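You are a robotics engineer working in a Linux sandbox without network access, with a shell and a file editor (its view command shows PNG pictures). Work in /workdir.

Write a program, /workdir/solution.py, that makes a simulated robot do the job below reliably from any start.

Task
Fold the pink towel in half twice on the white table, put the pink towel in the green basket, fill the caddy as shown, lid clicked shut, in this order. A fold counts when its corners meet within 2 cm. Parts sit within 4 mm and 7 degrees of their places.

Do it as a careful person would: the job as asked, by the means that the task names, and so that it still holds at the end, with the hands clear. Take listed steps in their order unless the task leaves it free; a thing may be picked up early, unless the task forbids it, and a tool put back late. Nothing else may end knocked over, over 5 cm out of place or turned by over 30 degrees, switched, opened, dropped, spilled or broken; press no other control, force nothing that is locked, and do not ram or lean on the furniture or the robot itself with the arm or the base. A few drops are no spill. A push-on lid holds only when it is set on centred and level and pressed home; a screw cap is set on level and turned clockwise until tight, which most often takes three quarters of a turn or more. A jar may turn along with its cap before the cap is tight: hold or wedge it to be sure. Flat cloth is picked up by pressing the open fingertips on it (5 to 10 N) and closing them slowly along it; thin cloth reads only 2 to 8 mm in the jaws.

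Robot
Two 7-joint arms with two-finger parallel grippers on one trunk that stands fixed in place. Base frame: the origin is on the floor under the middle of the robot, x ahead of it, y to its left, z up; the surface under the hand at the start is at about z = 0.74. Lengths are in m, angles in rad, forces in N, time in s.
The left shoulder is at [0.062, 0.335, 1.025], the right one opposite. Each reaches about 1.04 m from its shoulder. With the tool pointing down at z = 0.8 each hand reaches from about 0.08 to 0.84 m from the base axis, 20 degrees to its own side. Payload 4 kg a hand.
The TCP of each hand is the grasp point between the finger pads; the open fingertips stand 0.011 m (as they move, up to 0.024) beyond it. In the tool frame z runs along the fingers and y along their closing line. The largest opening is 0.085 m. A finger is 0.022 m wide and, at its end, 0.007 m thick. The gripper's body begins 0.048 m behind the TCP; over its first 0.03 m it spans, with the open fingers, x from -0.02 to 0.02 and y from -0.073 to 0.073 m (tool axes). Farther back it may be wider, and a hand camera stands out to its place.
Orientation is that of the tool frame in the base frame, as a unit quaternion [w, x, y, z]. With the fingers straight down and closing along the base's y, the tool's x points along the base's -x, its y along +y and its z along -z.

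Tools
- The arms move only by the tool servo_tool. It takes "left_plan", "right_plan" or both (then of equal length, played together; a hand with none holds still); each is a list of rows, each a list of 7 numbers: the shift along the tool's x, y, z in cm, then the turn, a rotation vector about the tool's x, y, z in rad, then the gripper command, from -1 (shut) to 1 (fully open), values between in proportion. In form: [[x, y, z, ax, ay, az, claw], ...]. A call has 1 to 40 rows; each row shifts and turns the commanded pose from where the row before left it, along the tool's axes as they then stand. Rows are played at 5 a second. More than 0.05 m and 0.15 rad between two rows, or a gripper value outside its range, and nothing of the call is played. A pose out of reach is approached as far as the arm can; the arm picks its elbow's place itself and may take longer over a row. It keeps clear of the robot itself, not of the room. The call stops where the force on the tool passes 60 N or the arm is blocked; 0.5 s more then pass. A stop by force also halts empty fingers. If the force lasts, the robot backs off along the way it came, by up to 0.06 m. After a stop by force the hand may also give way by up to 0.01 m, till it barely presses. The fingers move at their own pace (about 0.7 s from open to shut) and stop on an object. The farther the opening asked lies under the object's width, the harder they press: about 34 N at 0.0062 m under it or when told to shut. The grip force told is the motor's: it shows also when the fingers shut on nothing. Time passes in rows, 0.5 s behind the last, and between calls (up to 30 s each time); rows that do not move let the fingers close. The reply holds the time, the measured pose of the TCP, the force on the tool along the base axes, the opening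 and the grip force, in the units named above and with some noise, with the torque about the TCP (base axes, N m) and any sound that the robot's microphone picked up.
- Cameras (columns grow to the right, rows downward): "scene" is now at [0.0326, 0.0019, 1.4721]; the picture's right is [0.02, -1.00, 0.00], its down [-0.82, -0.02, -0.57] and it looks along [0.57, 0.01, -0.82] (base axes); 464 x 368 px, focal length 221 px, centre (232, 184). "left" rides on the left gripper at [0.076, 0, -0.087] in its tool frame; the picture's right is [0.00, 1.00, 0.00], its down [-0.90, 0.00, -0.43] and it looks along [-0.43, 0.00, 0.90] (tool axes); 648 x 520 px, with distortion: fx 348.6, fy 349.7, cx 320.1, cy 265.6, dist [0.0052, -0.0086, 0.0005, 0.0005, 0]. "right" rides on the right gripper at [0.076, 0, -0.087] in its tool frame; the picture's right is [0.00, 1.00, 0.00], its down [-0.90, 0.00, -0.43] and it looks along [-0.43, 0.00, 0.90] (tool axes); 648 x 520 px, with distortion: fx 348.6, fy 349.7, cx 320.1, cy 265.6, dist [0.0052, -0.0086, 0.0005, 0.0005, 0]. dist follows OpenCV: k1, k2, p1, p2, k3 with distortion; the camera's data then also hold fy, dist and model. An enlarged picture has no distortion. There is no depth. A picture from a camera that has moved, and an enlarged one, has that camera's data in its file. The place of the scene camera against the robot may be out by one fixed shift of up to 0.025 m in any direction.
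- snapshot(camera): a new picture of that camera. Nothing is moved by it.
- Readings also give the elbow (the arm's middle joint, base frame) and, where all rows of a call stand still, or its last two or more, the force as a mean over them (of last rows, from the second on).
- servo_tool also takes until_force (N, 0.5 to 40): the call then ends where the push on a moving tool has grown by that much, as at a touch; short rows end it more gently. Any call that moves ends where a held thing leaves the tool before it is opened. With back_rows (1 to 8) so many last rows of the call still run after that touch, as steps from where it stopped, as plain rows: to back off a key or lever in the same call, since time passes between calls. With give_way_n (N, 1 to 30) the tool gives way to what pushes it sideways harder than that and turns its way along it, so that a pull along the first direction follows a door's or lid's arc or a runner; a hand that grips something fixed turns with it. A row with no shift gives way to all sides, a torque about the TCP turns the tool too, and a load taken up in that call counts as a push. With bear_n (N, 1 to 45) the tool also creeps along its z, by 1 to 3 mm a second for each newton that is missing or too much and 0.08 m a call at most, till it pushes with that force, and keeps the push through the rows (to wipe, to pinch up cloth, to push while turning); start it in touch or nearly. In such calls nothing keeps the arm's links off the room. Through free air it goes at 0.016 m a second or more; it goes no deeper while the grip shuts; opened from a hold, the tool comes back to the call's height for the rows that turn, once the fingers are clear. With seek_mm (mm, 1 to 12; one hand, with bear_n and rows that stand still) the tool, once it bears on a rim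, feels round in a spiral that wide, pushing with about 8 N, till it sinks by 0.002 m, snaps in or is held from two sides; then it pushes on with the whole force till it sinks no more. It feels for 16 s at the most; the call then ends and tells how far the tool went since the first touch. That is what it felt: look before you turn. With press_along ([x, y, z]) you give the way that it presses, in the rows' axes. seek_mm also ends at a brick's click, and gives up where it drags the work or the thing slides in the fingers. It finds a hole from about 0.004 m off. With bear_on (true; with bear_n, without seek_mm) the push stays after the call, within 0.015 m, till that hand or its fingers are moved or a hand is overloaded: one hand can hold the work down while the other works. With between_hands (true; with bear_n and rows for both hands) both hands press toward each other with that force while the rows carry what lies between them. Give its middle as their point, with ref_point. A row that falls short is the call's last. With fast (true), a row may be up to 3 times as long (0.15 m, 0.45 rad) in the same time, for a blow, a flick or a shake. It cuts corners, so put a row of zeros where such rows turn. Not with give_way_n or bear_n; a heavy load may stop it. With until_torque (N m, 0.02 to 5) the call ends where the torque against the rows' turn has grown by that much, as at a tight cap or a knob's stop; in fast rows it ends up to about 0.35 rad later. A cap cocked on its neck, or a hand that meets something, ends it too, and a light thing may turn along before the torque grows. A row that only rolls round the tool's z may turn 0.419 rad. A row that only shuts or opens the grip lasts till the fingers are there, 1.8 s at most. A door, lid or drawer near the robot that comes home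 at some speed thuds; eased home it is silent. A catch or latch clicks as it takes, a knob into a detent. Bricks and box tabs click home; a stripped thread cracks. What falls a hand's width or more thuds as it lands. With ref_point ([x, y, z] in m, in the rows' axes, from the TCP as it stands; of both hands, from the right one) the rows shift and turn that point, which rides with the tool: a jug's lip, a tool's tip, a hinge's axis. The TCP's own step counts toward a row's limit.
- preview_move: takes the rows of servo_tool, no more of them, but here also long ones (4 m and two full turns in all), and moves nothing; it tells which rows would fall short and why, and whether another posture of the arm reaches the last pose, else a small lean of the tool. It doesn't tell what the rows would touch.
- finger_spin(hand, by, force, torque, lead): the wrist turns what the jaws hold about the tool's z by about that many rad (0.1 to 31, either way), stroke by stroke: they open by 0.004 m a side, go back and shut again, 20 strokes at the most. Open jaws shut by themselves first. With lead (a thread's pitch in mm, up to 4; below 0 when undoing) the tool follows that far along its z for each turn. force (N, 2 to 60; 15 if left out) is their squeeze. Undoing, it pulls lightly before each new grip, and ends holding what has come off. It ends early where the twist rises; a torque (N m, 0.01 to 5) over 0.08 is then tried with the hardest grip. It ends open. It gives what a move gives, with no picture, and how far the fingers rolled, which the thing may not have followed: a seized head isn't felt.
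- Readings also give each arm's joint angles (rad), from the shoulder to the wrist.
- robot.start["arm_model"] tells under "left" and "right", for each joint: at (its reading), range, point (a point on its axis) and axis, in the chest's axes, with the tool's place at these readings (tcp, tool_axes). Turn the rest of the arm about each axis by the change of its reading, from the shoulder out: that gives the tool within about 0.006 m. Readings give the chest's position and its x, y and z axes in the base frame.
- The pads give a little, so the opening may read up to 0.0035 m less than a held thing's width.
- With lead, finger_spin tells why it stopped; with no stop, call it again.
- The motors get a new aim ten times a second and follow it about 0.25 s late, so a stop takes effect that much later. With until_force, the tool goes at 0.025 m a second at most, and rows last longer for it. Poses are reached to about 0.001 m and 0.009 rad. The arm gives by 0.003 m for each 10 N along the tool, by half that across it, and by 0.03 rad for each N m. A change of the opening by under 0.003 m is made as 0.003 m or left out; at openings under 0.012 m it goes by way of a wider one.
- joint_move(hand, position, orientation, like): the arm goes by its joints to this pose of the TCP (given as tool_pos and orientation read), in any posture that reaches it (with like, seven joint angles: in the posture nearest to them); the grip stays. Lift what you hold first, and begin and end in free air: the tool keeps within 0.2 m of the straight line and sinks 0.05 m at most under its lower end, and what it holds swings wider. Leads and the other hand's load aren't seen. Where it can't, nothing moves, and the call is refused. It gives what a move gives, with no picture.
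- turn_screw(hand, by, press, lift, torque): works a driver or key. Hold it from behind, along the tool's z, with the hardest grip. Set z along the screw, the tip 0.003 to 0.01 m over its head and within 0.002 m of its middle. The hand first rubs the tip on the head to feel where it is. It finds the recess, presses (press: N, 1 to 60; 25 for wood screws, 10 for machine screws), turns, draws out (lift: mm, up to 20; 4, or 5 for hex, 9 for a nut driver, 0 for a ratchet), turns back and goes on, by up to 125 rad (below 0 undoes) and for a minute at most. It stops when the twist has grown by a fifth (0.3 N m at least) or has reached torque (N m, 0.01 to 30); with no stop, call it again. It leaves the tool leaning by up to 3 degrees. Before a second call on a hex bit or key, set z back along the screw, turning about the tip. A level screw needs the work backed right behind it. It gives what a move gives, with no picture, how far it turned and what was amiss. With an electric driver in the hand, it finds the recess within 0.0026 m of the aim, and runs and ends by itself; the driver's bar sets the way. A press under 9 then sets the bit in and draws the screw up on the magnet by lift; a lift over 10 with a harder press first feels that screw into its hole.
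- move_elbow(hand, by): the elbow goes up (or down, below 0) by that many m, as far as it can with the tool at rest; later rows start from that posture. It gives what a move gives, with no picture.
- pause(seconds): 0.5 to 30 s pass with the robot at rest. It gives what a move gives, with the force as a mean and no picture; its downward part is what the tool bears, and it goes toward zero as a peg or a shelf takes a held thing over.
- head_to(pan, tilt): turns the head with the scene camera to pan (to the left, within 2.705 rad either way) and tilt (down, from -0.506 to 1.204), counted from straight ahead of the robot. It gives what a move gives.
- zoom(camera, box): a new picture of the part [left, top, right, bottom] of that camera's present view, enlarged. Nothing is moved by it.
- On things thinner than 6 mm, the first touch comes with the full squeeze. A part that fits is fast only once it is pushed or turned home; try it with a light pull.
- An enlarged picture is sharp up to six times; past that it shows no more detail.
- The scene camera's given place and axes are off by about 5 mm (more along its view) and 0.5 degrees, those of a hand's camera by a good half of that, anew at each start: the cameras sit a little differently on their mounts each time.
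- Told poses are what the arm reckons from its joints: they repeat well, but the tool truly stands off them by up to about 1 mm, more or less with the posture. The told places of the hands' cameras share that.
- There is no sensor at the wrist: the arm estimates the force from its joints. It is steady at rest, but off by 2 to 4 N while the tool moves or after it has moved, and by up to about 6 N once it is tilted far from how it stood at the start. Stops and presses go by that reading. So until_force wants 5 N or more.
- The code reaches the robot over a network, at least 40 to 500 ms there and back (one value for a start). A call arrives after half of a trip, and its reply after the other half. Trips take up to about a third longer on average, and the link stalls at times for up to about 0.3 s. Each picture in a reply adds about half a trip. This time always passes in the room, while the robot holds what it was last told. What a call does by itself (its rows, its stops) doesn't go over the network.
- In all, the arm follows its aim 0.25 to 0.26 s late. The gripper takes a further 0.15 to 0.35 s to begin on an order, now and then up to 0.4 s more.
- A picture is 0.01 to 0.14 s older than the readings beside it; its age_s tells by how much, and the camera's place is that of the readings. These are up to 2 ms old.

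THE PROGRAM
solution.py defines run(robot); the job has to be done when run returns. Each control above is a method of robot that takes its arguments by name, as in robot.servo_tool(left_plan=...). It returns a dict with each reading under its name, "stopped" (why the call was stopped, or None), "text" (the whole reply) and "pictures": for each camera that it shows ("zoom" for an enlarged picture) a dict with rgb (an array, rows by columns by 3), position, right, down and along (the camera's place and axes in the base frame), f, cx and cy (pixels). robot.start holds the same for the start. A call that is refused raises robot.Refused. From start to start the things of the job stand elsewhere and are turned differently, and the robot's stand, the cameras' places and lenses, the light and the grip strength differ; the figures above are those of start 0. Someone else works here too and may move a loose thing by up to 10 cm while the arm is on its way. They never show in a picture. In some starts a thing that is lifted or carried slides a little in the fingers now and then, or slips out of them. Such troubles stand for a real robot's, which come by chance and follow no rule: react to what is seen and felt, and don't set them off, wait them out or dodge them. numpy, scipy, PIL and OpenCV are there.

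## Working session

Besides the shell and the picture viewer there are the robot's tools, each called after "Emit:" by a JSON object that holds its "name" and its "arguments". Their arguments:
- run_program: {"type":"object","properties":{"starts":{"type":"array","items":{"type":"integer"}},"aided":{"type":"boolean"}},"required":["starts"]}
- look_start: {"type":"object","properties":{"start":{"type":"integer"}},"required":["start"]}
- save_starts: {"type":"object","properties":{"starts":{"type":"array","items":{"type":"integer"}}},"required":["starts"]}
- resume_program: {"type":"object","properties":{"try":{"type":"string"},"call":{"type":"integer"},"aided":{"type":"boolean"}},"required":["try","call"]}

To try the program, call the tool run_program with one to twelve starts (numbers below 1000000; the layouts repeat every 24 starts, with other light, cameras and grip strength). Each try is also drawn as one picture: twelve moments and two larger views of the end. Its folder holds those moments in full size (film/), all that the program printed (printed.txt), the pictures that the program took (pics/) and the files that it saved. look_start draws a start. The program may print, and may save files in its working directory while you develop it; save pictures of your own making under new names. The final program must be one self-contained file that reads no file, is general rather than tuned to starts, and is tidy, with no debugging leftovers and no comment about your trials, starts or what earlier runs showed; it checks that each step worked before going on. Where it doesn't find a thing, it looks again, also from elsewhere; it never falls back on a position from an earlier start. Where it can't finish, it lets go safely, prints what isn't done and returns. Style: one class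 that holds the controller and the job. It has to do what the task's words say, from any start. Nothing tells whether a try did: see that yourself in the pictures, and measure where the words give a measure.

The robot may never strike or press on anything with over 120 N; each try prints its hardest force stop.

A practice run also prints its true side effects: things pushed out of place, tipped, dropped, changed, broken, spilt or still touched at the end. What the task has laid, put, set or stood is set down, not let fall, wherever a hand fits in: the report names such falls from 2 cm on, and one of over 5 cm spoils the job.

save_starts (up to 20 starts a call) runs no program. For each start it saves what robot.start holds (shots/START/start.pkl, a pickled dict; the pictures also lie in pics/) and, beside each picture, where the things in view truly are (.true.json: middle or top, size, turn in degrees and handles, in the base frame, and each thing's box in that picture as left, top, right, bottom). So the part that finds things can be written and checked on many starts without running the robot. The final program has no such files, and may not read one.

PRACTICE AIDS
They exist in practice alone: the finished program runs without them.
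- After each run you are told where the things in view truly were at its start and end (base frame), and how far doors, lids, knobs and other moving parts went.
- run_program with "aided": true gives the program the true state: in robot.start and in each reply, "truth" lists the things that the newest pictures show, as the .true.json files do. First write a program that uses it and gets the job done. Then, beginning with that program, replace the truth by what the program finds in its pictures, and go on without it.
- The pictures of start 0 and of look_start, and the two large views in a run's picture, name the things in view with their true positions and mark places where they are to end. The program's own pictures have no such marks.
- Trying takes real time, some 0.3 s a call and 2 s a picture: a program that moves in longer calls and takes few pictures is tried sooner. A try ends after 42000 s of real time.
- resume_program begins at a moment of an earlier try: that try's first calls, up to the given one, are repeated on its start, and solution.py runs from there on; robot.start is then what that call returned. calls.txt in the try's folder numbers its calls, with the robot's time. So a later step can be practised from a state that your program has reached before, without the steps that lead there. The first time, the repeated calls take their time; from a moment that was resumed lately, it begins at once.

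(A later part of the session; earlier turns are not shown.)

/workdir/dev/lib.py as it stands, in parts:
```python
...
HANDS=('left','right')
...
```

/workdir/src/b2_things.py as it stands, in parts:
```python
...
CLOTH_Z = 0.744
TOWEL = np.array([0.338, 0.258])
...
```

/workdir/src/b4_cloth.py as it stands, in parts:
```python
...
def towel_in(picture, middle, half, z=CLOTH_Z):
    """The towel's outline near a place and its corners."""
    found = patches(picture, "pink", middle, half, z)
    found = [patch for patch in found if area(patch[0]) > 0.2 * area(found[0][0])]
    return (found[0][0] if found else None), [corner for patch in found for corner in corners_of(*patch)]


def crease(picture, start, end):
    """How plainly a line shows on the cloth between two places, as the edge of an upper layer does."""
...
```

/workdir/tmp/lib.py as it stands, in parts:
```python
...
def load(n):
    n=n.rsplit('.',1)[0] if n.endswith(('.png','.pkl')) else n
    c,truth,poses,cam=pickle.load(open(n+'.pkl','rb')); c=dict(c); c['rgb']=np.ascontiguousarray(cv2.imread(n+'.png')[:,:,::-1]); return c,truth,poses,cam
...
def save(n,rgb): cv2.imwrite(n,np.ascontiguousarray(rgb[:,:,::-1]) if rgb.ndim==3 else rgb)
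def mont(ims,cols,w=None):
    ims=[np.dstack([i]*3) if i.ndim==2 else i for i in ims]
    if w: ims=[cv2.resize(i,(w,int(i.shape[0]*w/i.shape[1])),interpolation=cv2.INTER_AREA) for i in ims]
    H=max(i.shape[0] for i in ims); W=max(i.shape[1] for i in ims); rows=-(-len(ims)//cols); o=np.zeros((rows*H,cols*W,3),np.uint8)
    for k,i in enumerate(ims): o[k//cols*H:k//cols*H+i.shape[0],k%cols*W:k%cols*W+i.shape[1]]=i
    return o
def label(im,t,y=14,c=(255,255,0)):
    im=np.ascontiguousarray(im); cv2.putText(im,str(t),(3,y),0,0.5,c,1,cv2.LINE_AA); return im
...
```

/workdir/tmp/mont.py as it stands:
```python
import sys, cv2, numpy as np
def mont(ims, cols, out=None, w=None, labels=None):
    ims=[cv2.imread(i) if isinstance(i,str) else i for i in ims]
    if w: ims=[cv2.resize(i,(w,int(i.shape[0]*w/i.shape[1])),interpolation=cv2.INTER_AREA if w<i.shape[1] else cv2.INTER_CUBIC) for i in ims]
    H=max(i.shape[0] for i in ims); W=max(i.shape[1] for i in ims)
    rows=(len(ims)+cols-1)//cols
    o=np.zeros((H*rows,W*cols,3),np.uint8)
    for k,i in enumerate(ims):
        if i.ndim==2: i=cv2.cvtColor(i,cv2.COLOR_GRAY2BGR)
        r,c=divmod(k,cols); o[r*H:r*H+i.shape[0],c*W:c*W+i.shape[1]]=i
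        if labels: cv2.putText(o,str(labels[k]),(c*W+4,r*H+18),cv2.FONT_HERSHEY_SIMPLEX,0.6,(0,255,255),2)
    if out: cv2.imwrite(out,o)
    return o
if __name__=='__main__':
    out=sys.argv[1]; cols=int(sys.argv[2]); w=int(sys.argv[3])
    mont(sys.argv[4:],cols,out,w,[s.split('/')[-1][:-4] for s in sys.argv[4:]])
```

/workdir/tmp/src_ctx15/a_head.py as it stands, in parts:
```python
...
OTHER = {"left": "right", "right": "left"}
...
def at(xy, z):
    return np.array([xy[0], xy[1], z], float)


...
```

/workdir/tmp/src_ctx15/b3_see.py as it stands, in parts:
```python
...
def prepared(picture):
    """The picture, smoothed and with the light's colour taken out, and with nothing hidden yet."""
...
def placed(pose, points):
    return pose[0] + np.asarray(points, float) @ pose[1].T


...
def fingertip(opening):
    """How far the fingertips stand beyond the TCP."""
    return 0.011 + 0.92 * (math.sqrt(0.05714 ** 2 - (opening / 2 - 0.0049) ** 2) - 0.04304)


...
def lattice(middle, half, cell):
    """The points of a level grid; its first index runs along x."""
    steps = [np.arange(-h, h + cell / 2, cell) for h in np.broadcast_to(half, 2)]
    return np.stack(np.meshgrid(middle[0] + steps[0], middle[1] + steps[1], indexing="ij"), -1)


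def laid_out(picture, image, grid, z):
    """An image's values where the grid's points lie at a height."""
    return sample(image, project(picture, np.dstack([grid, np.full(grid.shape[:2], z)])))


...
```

View /workdir/tmp/m.png

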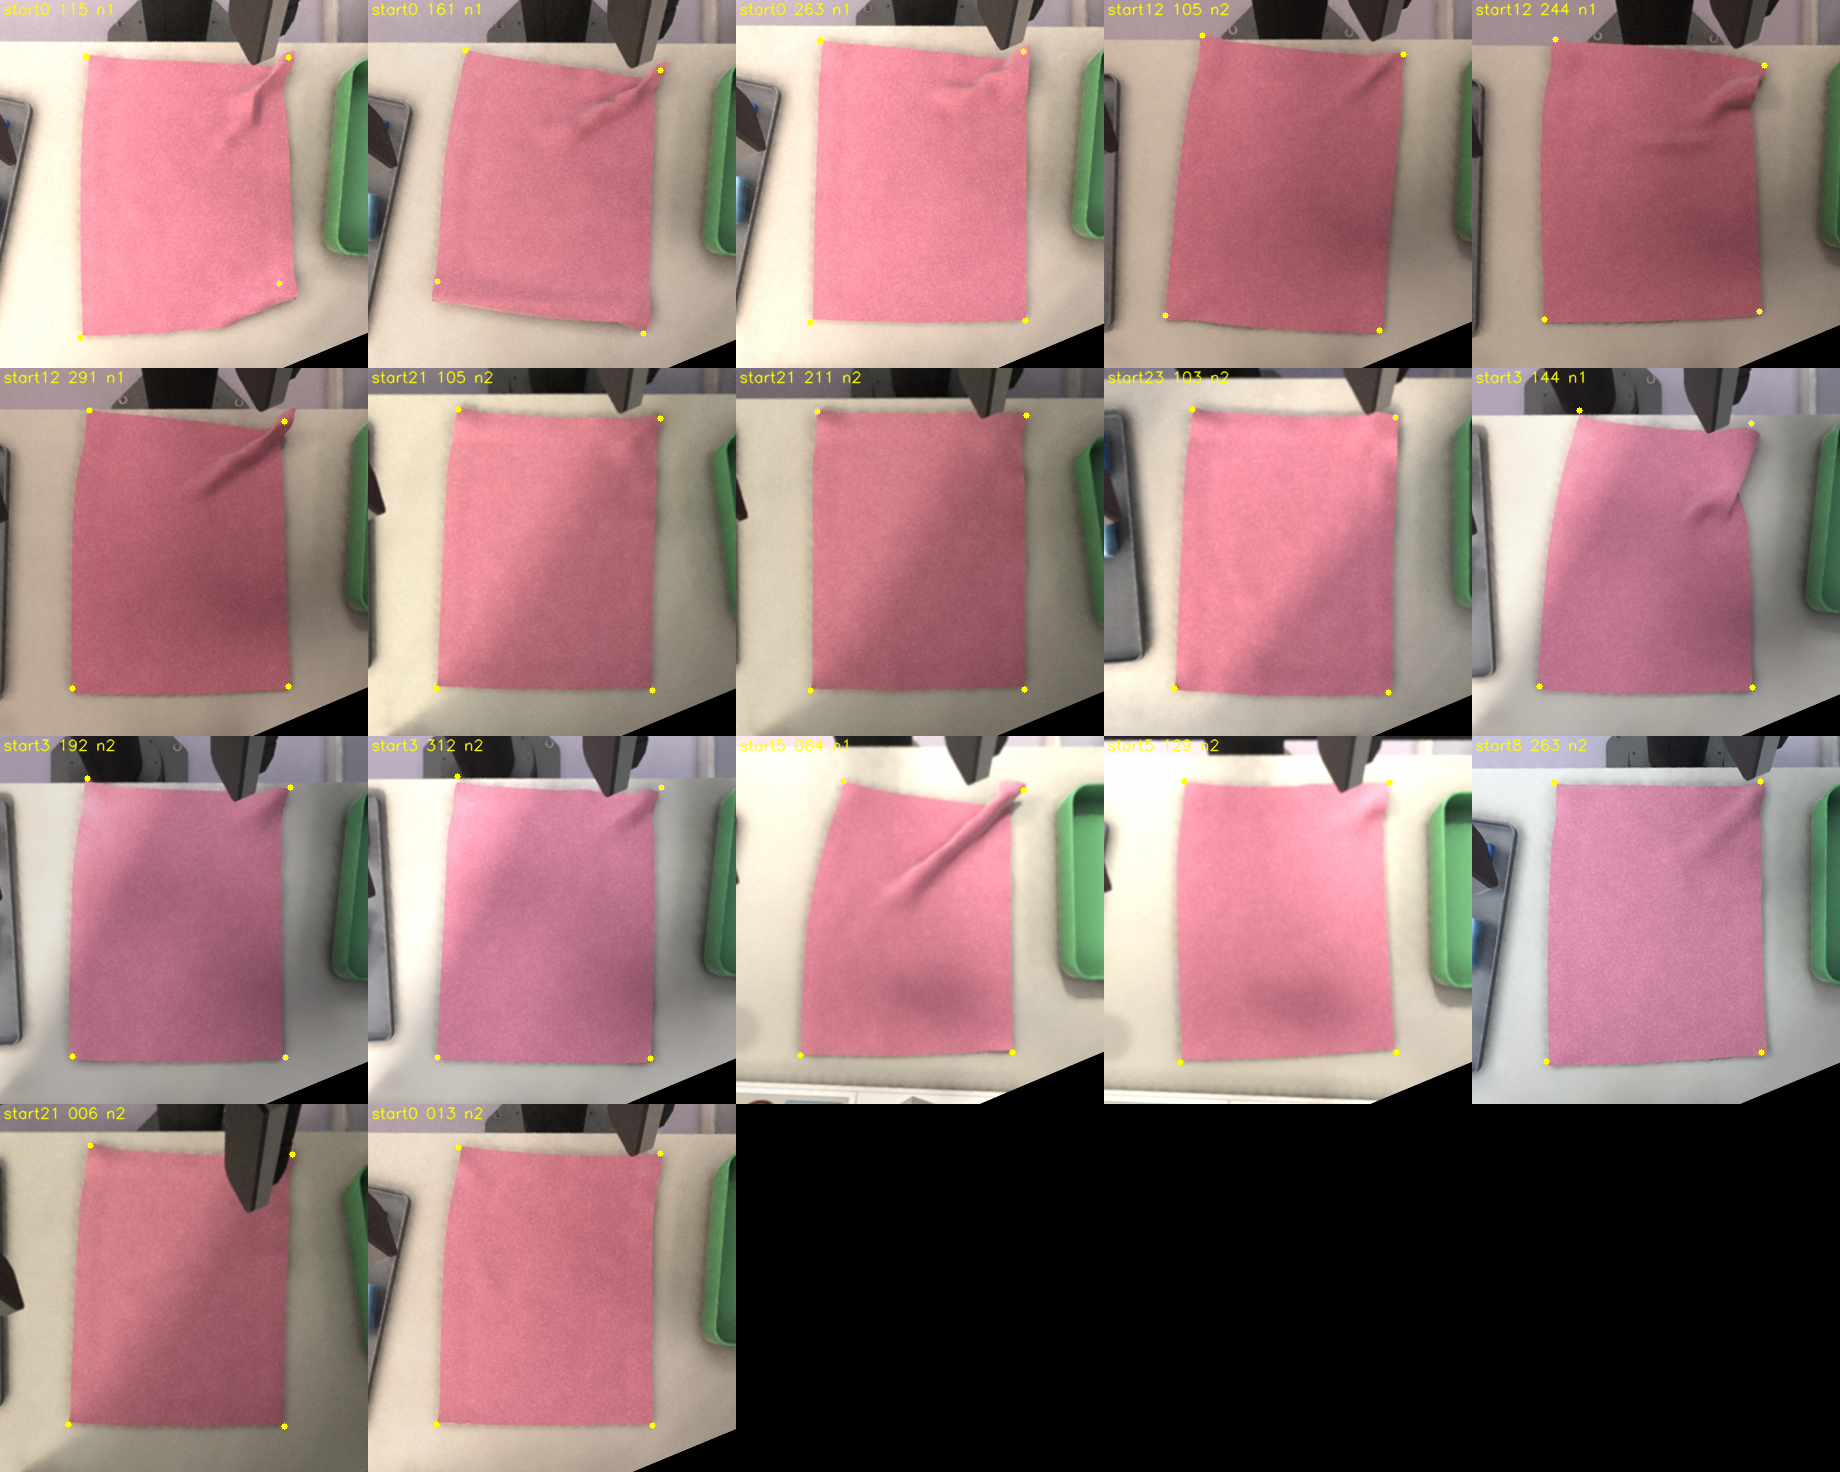

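```bash
cd /workdir; ls runs/066_start18/my/*.png | tr '\n' ' '; grep -E "mark_lane|carry|upper_corner" runs/066_start18/log.txt | sed -n 1,60p | cut -c1-200; cd runs/066_start18/my; python3 ../../../tmp/mont.py /workdir/tmp/m.png 4 460 *upper_corner.png *near_corners.png 135*.png 175*.png
```

```text
runs/066_start18/my/004_turn_head.png runs/066_start18/my/005_sight.png runs/066_start18/my/007_turn_head.png runs/066_start18/my/008_sight.png runs/066_start18/my/010_find_basket.png runs/066_start18/my/012_find_parts.png runs/066_start18/my/014_find_parts.png runs/066_start18/my/016_turn_head.png runs/066_start18/my/019_locate.png runs/066_start18/my/024_close_in.png runs/066_start18/my/027_still_there.png runs/066_start18/my/045_find_basket.png runs/066_start18/my/047_lift_towel.png runs/066_start18/my/050_seen_anew.png runs/066_start18/my/056_seen_anew.png runs/066_start18/my/062_seen_anew.png runs/066_start18/my/069_lift_towel.png runs/066_start18/my/072_seen_anew.png runs/066_start18/my/081_locate.png runs/066_start18/my/085_close_in.png runs/066_start18/my/088_still_there.png runs/066_start18/my/100_trail.png runs/066_start18/my/106_lift_towel.png runs/066_start18/my/109_seen_anew.png runs/066_start18/my/118_trail.png runs/066_start18/my/121_seen_anew.png runs/066_start18/my/128_upper_corner.png runs/066_start18/my/135_seen_anew.png runs/066_start18/my/143_seen_anew.png runs/066_start18/my/152_seen_anew.png runs/066_start18/my/159_trail.png runs/066_start18/my/162_seen_anew.png runs/066_start18/my/168_upper_corner.png runs/066_start18/my/175_seen_anew.png runs/066_start18/my/182_trail.png runs/066_start18/my/188_lift_towel.png runs/066_start18/my/191_seen_anew.png runs/066_start18/my/199_trail.png runs/066_start18/my/202_seen_anew.png runs/066_start18/my/208_upper_corner.png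 runs/066_start18/my/214_seen_anew.png runs/066_start18/my/221_near_corners.png runs/066_start18/my/223_near_corners.png runs/066_start18/my/225_near_corners.png runs/066_start18/my/232_trail.png runs/066_start18/my/235_seen_anew.png runs/066_start18/my/241_upper_corner.png runs/066_start18/my/247_seen_anew.png runs/066_start18/my/254_near_corners.png runs/066_start18/my/256_near_corners.png runs/066_start18/my/258_near_corners.png [14 33s r92]   mark_lane 0.4754 0.1374 0.4144 [0.5644 0.2944]
[45 98s r294]    mark_lane 0.4858 0.1374 0.4148 [0.5648 0.2996]
[77 165s r721]    carry (0.0044) ([0.4949 0.5192 1.187])
[99 216s r1456]    carry (0.0044) ([0.5349 0.5511 0.9304])
[101 219s r1506]   carry (0.0044) ([0.5337 0.5829 0.7948])
[115 259s r1818]     carry (0.004) ([0.494 0.5189 1.187])
[117 265s r1909]    carry (0.004) ([0.5353 0.5496 0.9292])
[127 308s r2479]   carry (0.004 0.004) ([0.6746 0.5336 0.79] [0.6743 0.1485 0.7861])
[128 308s r2483]   upper_corner (right <tip=[0.5453 0.376] inward=[0.9764 -0.2158] angle=2.012 flaw=0.002441>)
[157 379s r3121]   carry (0.004) ([0.4949 0.5197 1.19])
[158 384s r3170]    carry (0.004) ([0.5358 0.5497 0.9295])
[167 421s r3614]   carry (0.004 0.004) ([0.6745 0.5346 0.7899] [0.6745 0.1474 0.7865])
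[168 421s r3621]   upper_corner (right <tip=[0.5444 0.3798] inward=[0.9504 -0.3111] angle=2.254 flaw=0.003977>)
[180 456s r4320]   carry (0.004) ([0.4967 0.5183 1.19])
[181 461s r4420]    carry (0.004) ([0.5345 0.5504 0.9303])
[183 464s r4484]   carry (0.004) ([0.5344 0.5805 0.7946])
[197 509s r5067]     carry (0.004) ([0.4951 0.5217 1.186])
[198 514s r5159]    carry (0.004) ([0.5351 0.5491 0.9295])
[207 546s r5951]   carry (0.004 0.004) ([0.6744 0.5339 0.7898] [0.676 0.1467 0.7876])
[208 546s r5958]   upper_corner (left <tip=[0.5214 0.2696] inward=[0.968 0.2508] angle=1.781 flaw=0.0003896>)
[220 588s r6922]    carry (0.004 0.0044) ([0.6983 0.4042 0.8316] [0.6968 0.1958 0.8374])
[222 595s r7117]    carry (0.004 0.0044) ([0.7004 0.406 0.8364] [0.6978 0.1937 0.8373])
[224 602s r7314]    carry (0.004 0.0044) ([0.699 0.4072 0.8355] [0.698 0.1921 0.8357])
[230 618s r7611]   carry (0.0036) ([0.4937 0.5189 1.19])
[231 623s r7700]    carry (0.0036) ([0.5354 0.5498 0.9293])
[240 647s r7949]   carry (0.0036 0.0036) ([0.6744 0.5406 0.7902] [0.6755 0.1477 0.7873])
[241 647s r7952]   upper_corner (left <tip=[0.528 0.2833] inward=[0.9878 0.1559] angle=1.653 flaw=0.0001606>)
[253 683s r8399]    carry (0.004 0.004) ([0.6977 0.4029 0.8329] [0.6973 0.1957 0.8388])
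[255 690s r8495]    carry (0.004 0.004) ([0.7004 0.4057 0.8359] [0.6977 0.194 0.8369])
[257 698s r8582]    carry (0.004 0.0044) ([0.6986 0.4079 0.8347] [0.698 0.1927 0.8366])
```

View /workdir/tmp/m.png

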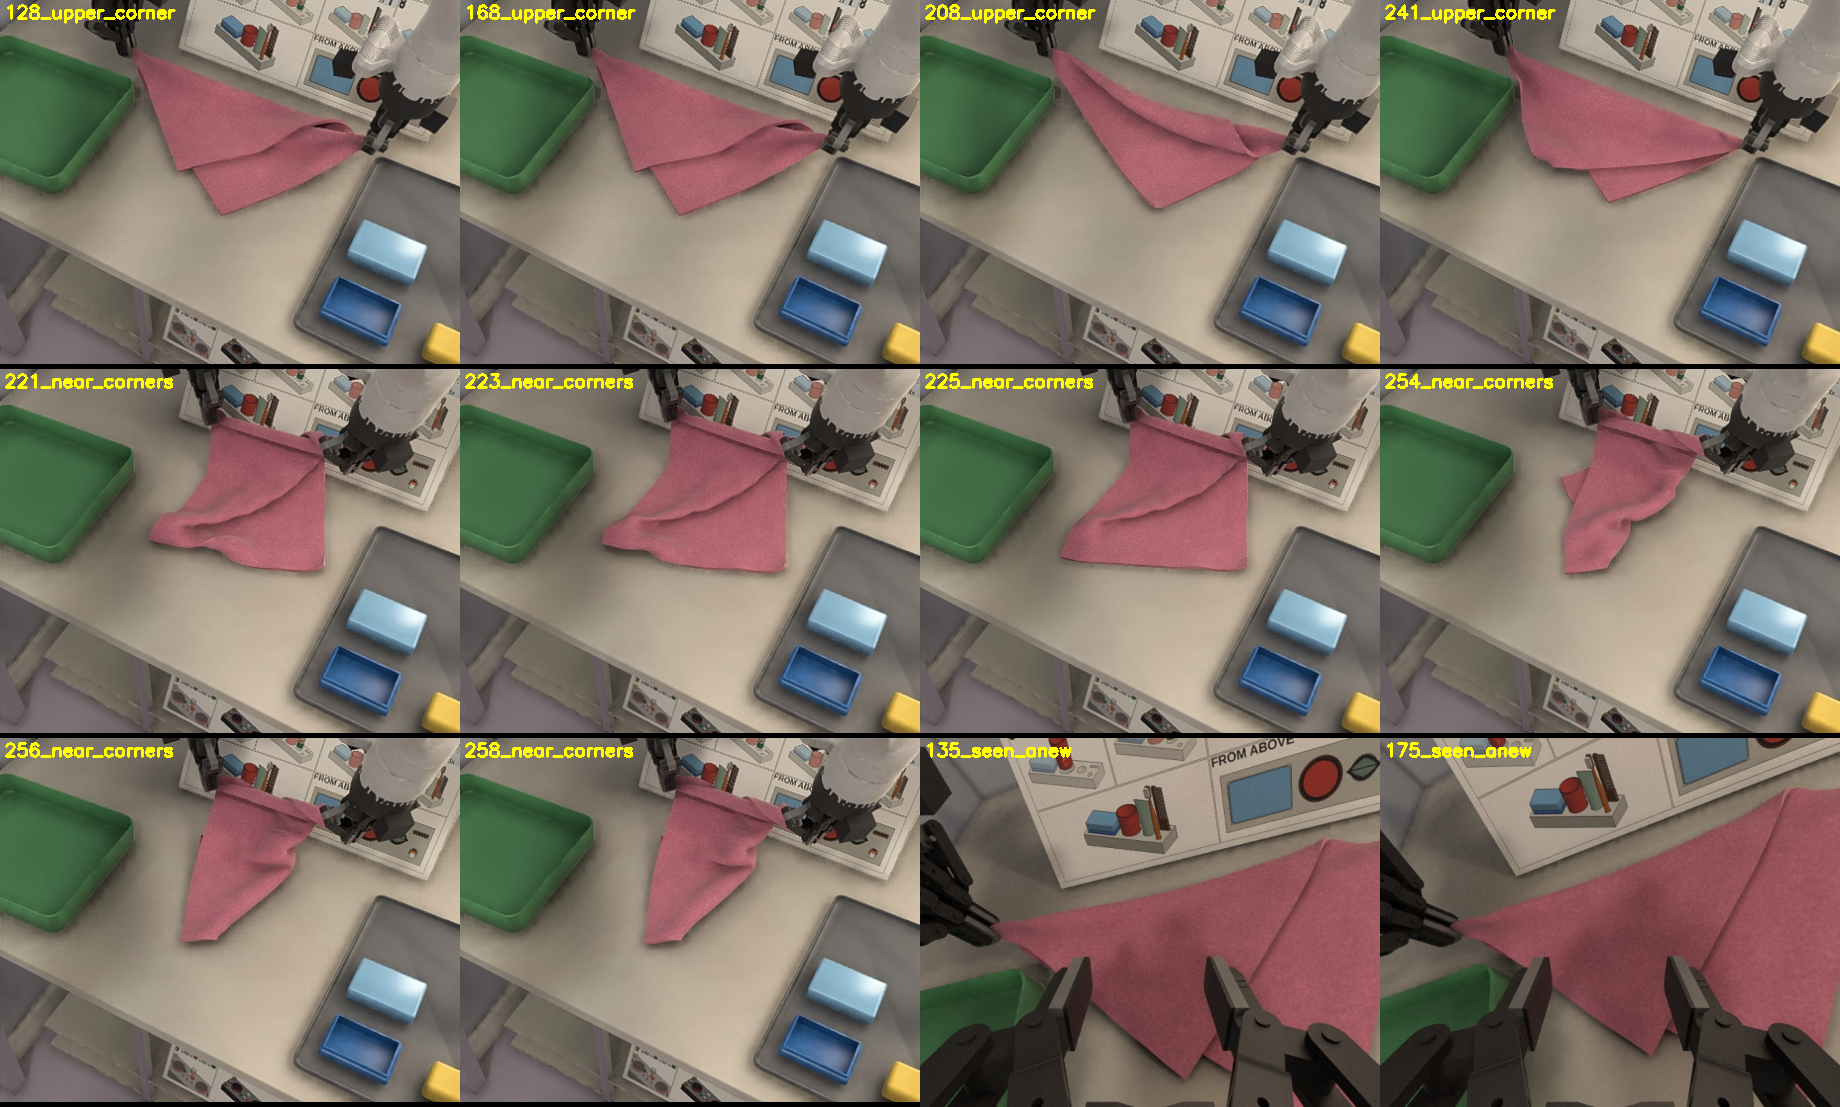

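```bash
cd /workdir; cat > tmp/uc.py <<'EOF'
exec(open('tmp/lib.py').read())
ims=[]
for f in sorted(glob.glob('runs/0[56]*/my/*_upper_corner.png')):
    p,truth,poses,cam=load(f); p=prepared(p); d=f.split('/my/')[0]; n=int(f.split('/')[-1][:3])
    log=[l for l in open(d+'/log.txt').read().split('\n') if l.startswith('[')]
    sh=[l for l in log if 'take_corners gaps' in l and int(l[1:].split()[0])<n]
    shift=np.array([float(v) for v in sh[-1].split('shift [')[1].rstrip(']').split()]) if sh else np.zeros(2)
    p['position']=p['position']+at(shift,0)
    nxt=[l for l in log if ('near_corners' in l or '!!' in l) and int(l[1:].split()[0])>n]
    res=nxt[0].split('] ',1)[1].strip()[:60] if nxt else ''
    tips={h:placed(poses[h],[0,0,fingertip(0.004)]) for h in HANDS}; mid=(tips['left']+tips['right'])[:2]/2-[0.11,0.04]
    out=[]
    for corner,hand in itertools.product(towel_in(p,mid,0.32)[1],HANDS):
        edge=tips[hand][:2]-corner.tip; L=[np.linalg.norm(tips[e][:2]-corner.tip)+0.018 for e in (hand,OTHER[hand])]
        e=np.abs(L-TOWEL+0.015).sum()
        if e<0.07: out.append('%s e%.0f a%.2f c%.1f'%(hand[0],e*1000,corner.angle,1000*crease(p,corner.tip+.35*edge,corner.tip+.65*edge)))
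    print(len(ims),d[5:],n,out,'|',res)
    g=lattice(mid+[0.04,0.04],(0.14,0.23),0.0013); im=np.dstack([laid_out(p,p['rgb'][:,:,k].astype(np.float32),g,CLOTH_Z) for k in range(3)]).clip(0,255).astype(np.uint8)
    ims.append(label(im[::-1,::-1].copy(),len(ims)))
save('tmp/m.png',mont(ims,5))
EOF
python3 tmp/uc.py
```

```text
0 054_start0 88 ['r e30 a1.65 c25.8', 'l e39 a1.61 c3.8'] | near_corners (<tip=[0.4273 0.1517] inward=[0.6456 -0.7636] a
1 054_start10 99 ['l e23 a1.68 c2.6', 'r e20 a1.60 c19.6'] | near_corners (<tip=[0.3975 0.224] inward=[0.6799 -0.7333] an
2 054_start10 180 ['r e18 a1.65 c23.6', 'l e46 a1.58 c3.6'] | near_corners (<tip=[0.3937 0.2184] inward=[0.7306 -0.6828] a
3 054_start10 280 ['r e12 a1.56 c22.1', 'l e45 a2.32 c2.7'] | near_corners (<tip=[0.4036 0.228] inward=[0.6913 -0.7226] an
4 054_start12 78 ['l e24 a1.63 c3.2', 'r e23 a1.69 c20.8'] | near_corners (<tip=[0.3437 0.1106] inward=[0.7234 -0.6904] a
5 054_start12 240 ['r e16 a1.72 c17.0', 'l e30 a1.59 c3.2'] | near_corners (<tip=[0.3537 0.0879] inward=[0.7826 -0.6225] a
6 054_start17 76 ['l e35 a1.66 c3.1', 'r e28 a1.64 c22.8'] | !! take_corners RuntimeError("the towel's corner could not b
7 054_start17 118 ['l e57 a2.27 c3.6', 'r e31 a1.64 c16.7'] | near_corners (None None)
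8 054_start17 175 ['l e21 a1.71 c22.7', 'r e27 a1.73 c2.4'] | near_corners (<tip=[0.376 0.4429] inward=[0.5803 -0.8144] an
9 054_start18 147 ['l e9 a1.63 c23.9', 'r e21 a1.60 c2.0'] | near_corners (<tip=[0.4811 0.4638] inward=[0.607 -0.7947] an
10 054_start18 195 ['l e28 a1.67 c2.5', 'r e29 a2.12 c2.4'] | near_corners (None None)
11 054_start21 78 ['l e26 a1.58 c3.2', 'r e29 a1.64 c29.9'] | near_corners (<tip=[0.4848 0.1206] inward=[0.656 -0.7547] an
12 054_start21 199 ['r e21 a1.63 c21.7', 'l e49 a1.58 c3.2'] | near_corners (<tip=[0.4791 0.0997] inward=[0.7277 -0.6859] a
13 054_start3 99 ['l e24 a1.62 c2.9'] | near_corners (None None)
14 054_start3 131 ['l e26 a1.69 c2.7', 'r e26 a1.59 c15.4'] | near_corners (<tip=[0.4528 0.2687] inward=[0.7514 -0.6598] a
15 054_start3 208 ['r e13 a1.59 c13.0', 'l e61 a1.86 c3.1'] | near_corners (<tip=[0.5187 0.3193] inward=[0.4733 -0.8809] a
16 054_start6 59 ['l e21 a1.59 c2.4', 'r e8 a1.70 c13.7'] | near_corners (<tip=[0.4427 0.19] inward=[0.6709 -0.7416] ang
17 054_start6 162 ['l e14 a1.92 c29.2', 'r e16 a1.65 c2.8'] | near_corners (<tip=[0.4349 0.181] inward=[0.7558 -0.6548] an
18 066_start0 90 ['r e33 a1.64 c24.5', 'l e39 a1.63 c4.2'] | near_corners (<tip=[0.4451 0.1689] inward=[0.5853 -0.8108] a
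19 066_start0 137 ['l e8 a1.63 c13.4'] | near_corners (<tip=[0.4174 0.1124] inward=[0.7438 -0.6684] a
20 066_start0 238 ['r e14 a1.60 c24.1', 'l e31 a1.65 c4.1'] | near_corners (<tip=[0.4492 0.1569] inward=[0.5695 -0.822] an
21 066_start12 80 ['l e18 a1.62 c2.7', 'r e28 a1.75 c15.5'] | near_corners (<tip=[0.3434 0.1119] inward=[0.7295 -0.684] an
22 066_start12 219 ['l e42 a1.58 c3.1', 'r e19 a1.74 c17.7'] | near_corners (<tip=[0.3679 0.1284] inward=[0.6005 -0.7996] a
23 066_start12 267 ['l e22 a1.61 c33.5', 'r e22 a1.64 c2.9'] | near_corners (<tip=[0.3562 0.134] inward=[0.6576 -0.7533] an
24 066_start18 128 ['l e9 a1.61 c2.1', 'r e66 a2.08 c6.3'] | !! seen_anew RuntimeError("the towel's corner is gone")
25 066_start18 168 ['l e6 a1.59 c2.1', 'r e59 a1.83 c5.7'] | !! seen_anew RuntimeError("the towel's corner is gone")
26 066_start18 208 ['l e29 a1.78 c2.5'] | near_corners (<tip=[0.5241 0.4133] inward=[0.8289 -0.5594] a
27 066_start18 241 ['l e34 a1.66 c2.0'] | near_corners (None None)
28 066_start21 80 ['l e24 a1.62 c3.2', 'r e27 a1.65 c36.4'] | near_corners (<tip=[0.4693 0.1261] inward=[0.6211 -0.7837] a
29 066_start21 186 ['l e21 a1.65 c3.5', 'r e23 a1.65 c31.7'] | near_corners (<tip=[0.4862 0.1348] inward=[0.6129 -0.7902] a
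30 066_start23 78 ['l e12 a1.67 c3.0', 'r e28 a1.62 c25.7'] | near_corners (<tip=[0.3334 0.2958] inward=[0.6173 -0.7868] a
31 066_start3 119 ['l e26 a1.62 c2.6', 'r e54 a1.57 c13.3'] | near_corners (<tip=[0.4515 0.3206] inward=[0.6631 -0.7485] a
32 066_start3 167 ['l e20 a1.73 c22.8', 'r e27 a1.85 c2.5'] | near_corners (<tip=[0.4802 0.3358] inward=[0.5853 -0.8108] a
33 066_start3 287 ['l e9 a1.59 c2.7', 'r e44 a1.51 c9.0'] | near_corners (<tip=[0.4746 0.3276] inward=[0.6576 -0.7533] a
34 066_start5 59 ['l e60 a1.65 c2.6', 'r e45 a1.65 c12.7'] | near_corners (<tip=[0.3569 0.2063] inward=[0.6125 -0.7904] a
35 066_start5 105 ['l e51 a2.29 c27.4', 'r e24 a1.58 c3.1'] | near_corners (<tip=[0.3528 0.2283] inward=[0.5732 -0.8194] a
36 066_start5 227 ['r e29 a1.66 c2.6'] | near_corners (None None)
37 066_start8 238 ['r e6 a1.67 c16.6', 'l e13 a1.55 c3.5'] | near_corners (<tip=[0.4699 0.0951] inward=[0.664 -0.7478] an
```

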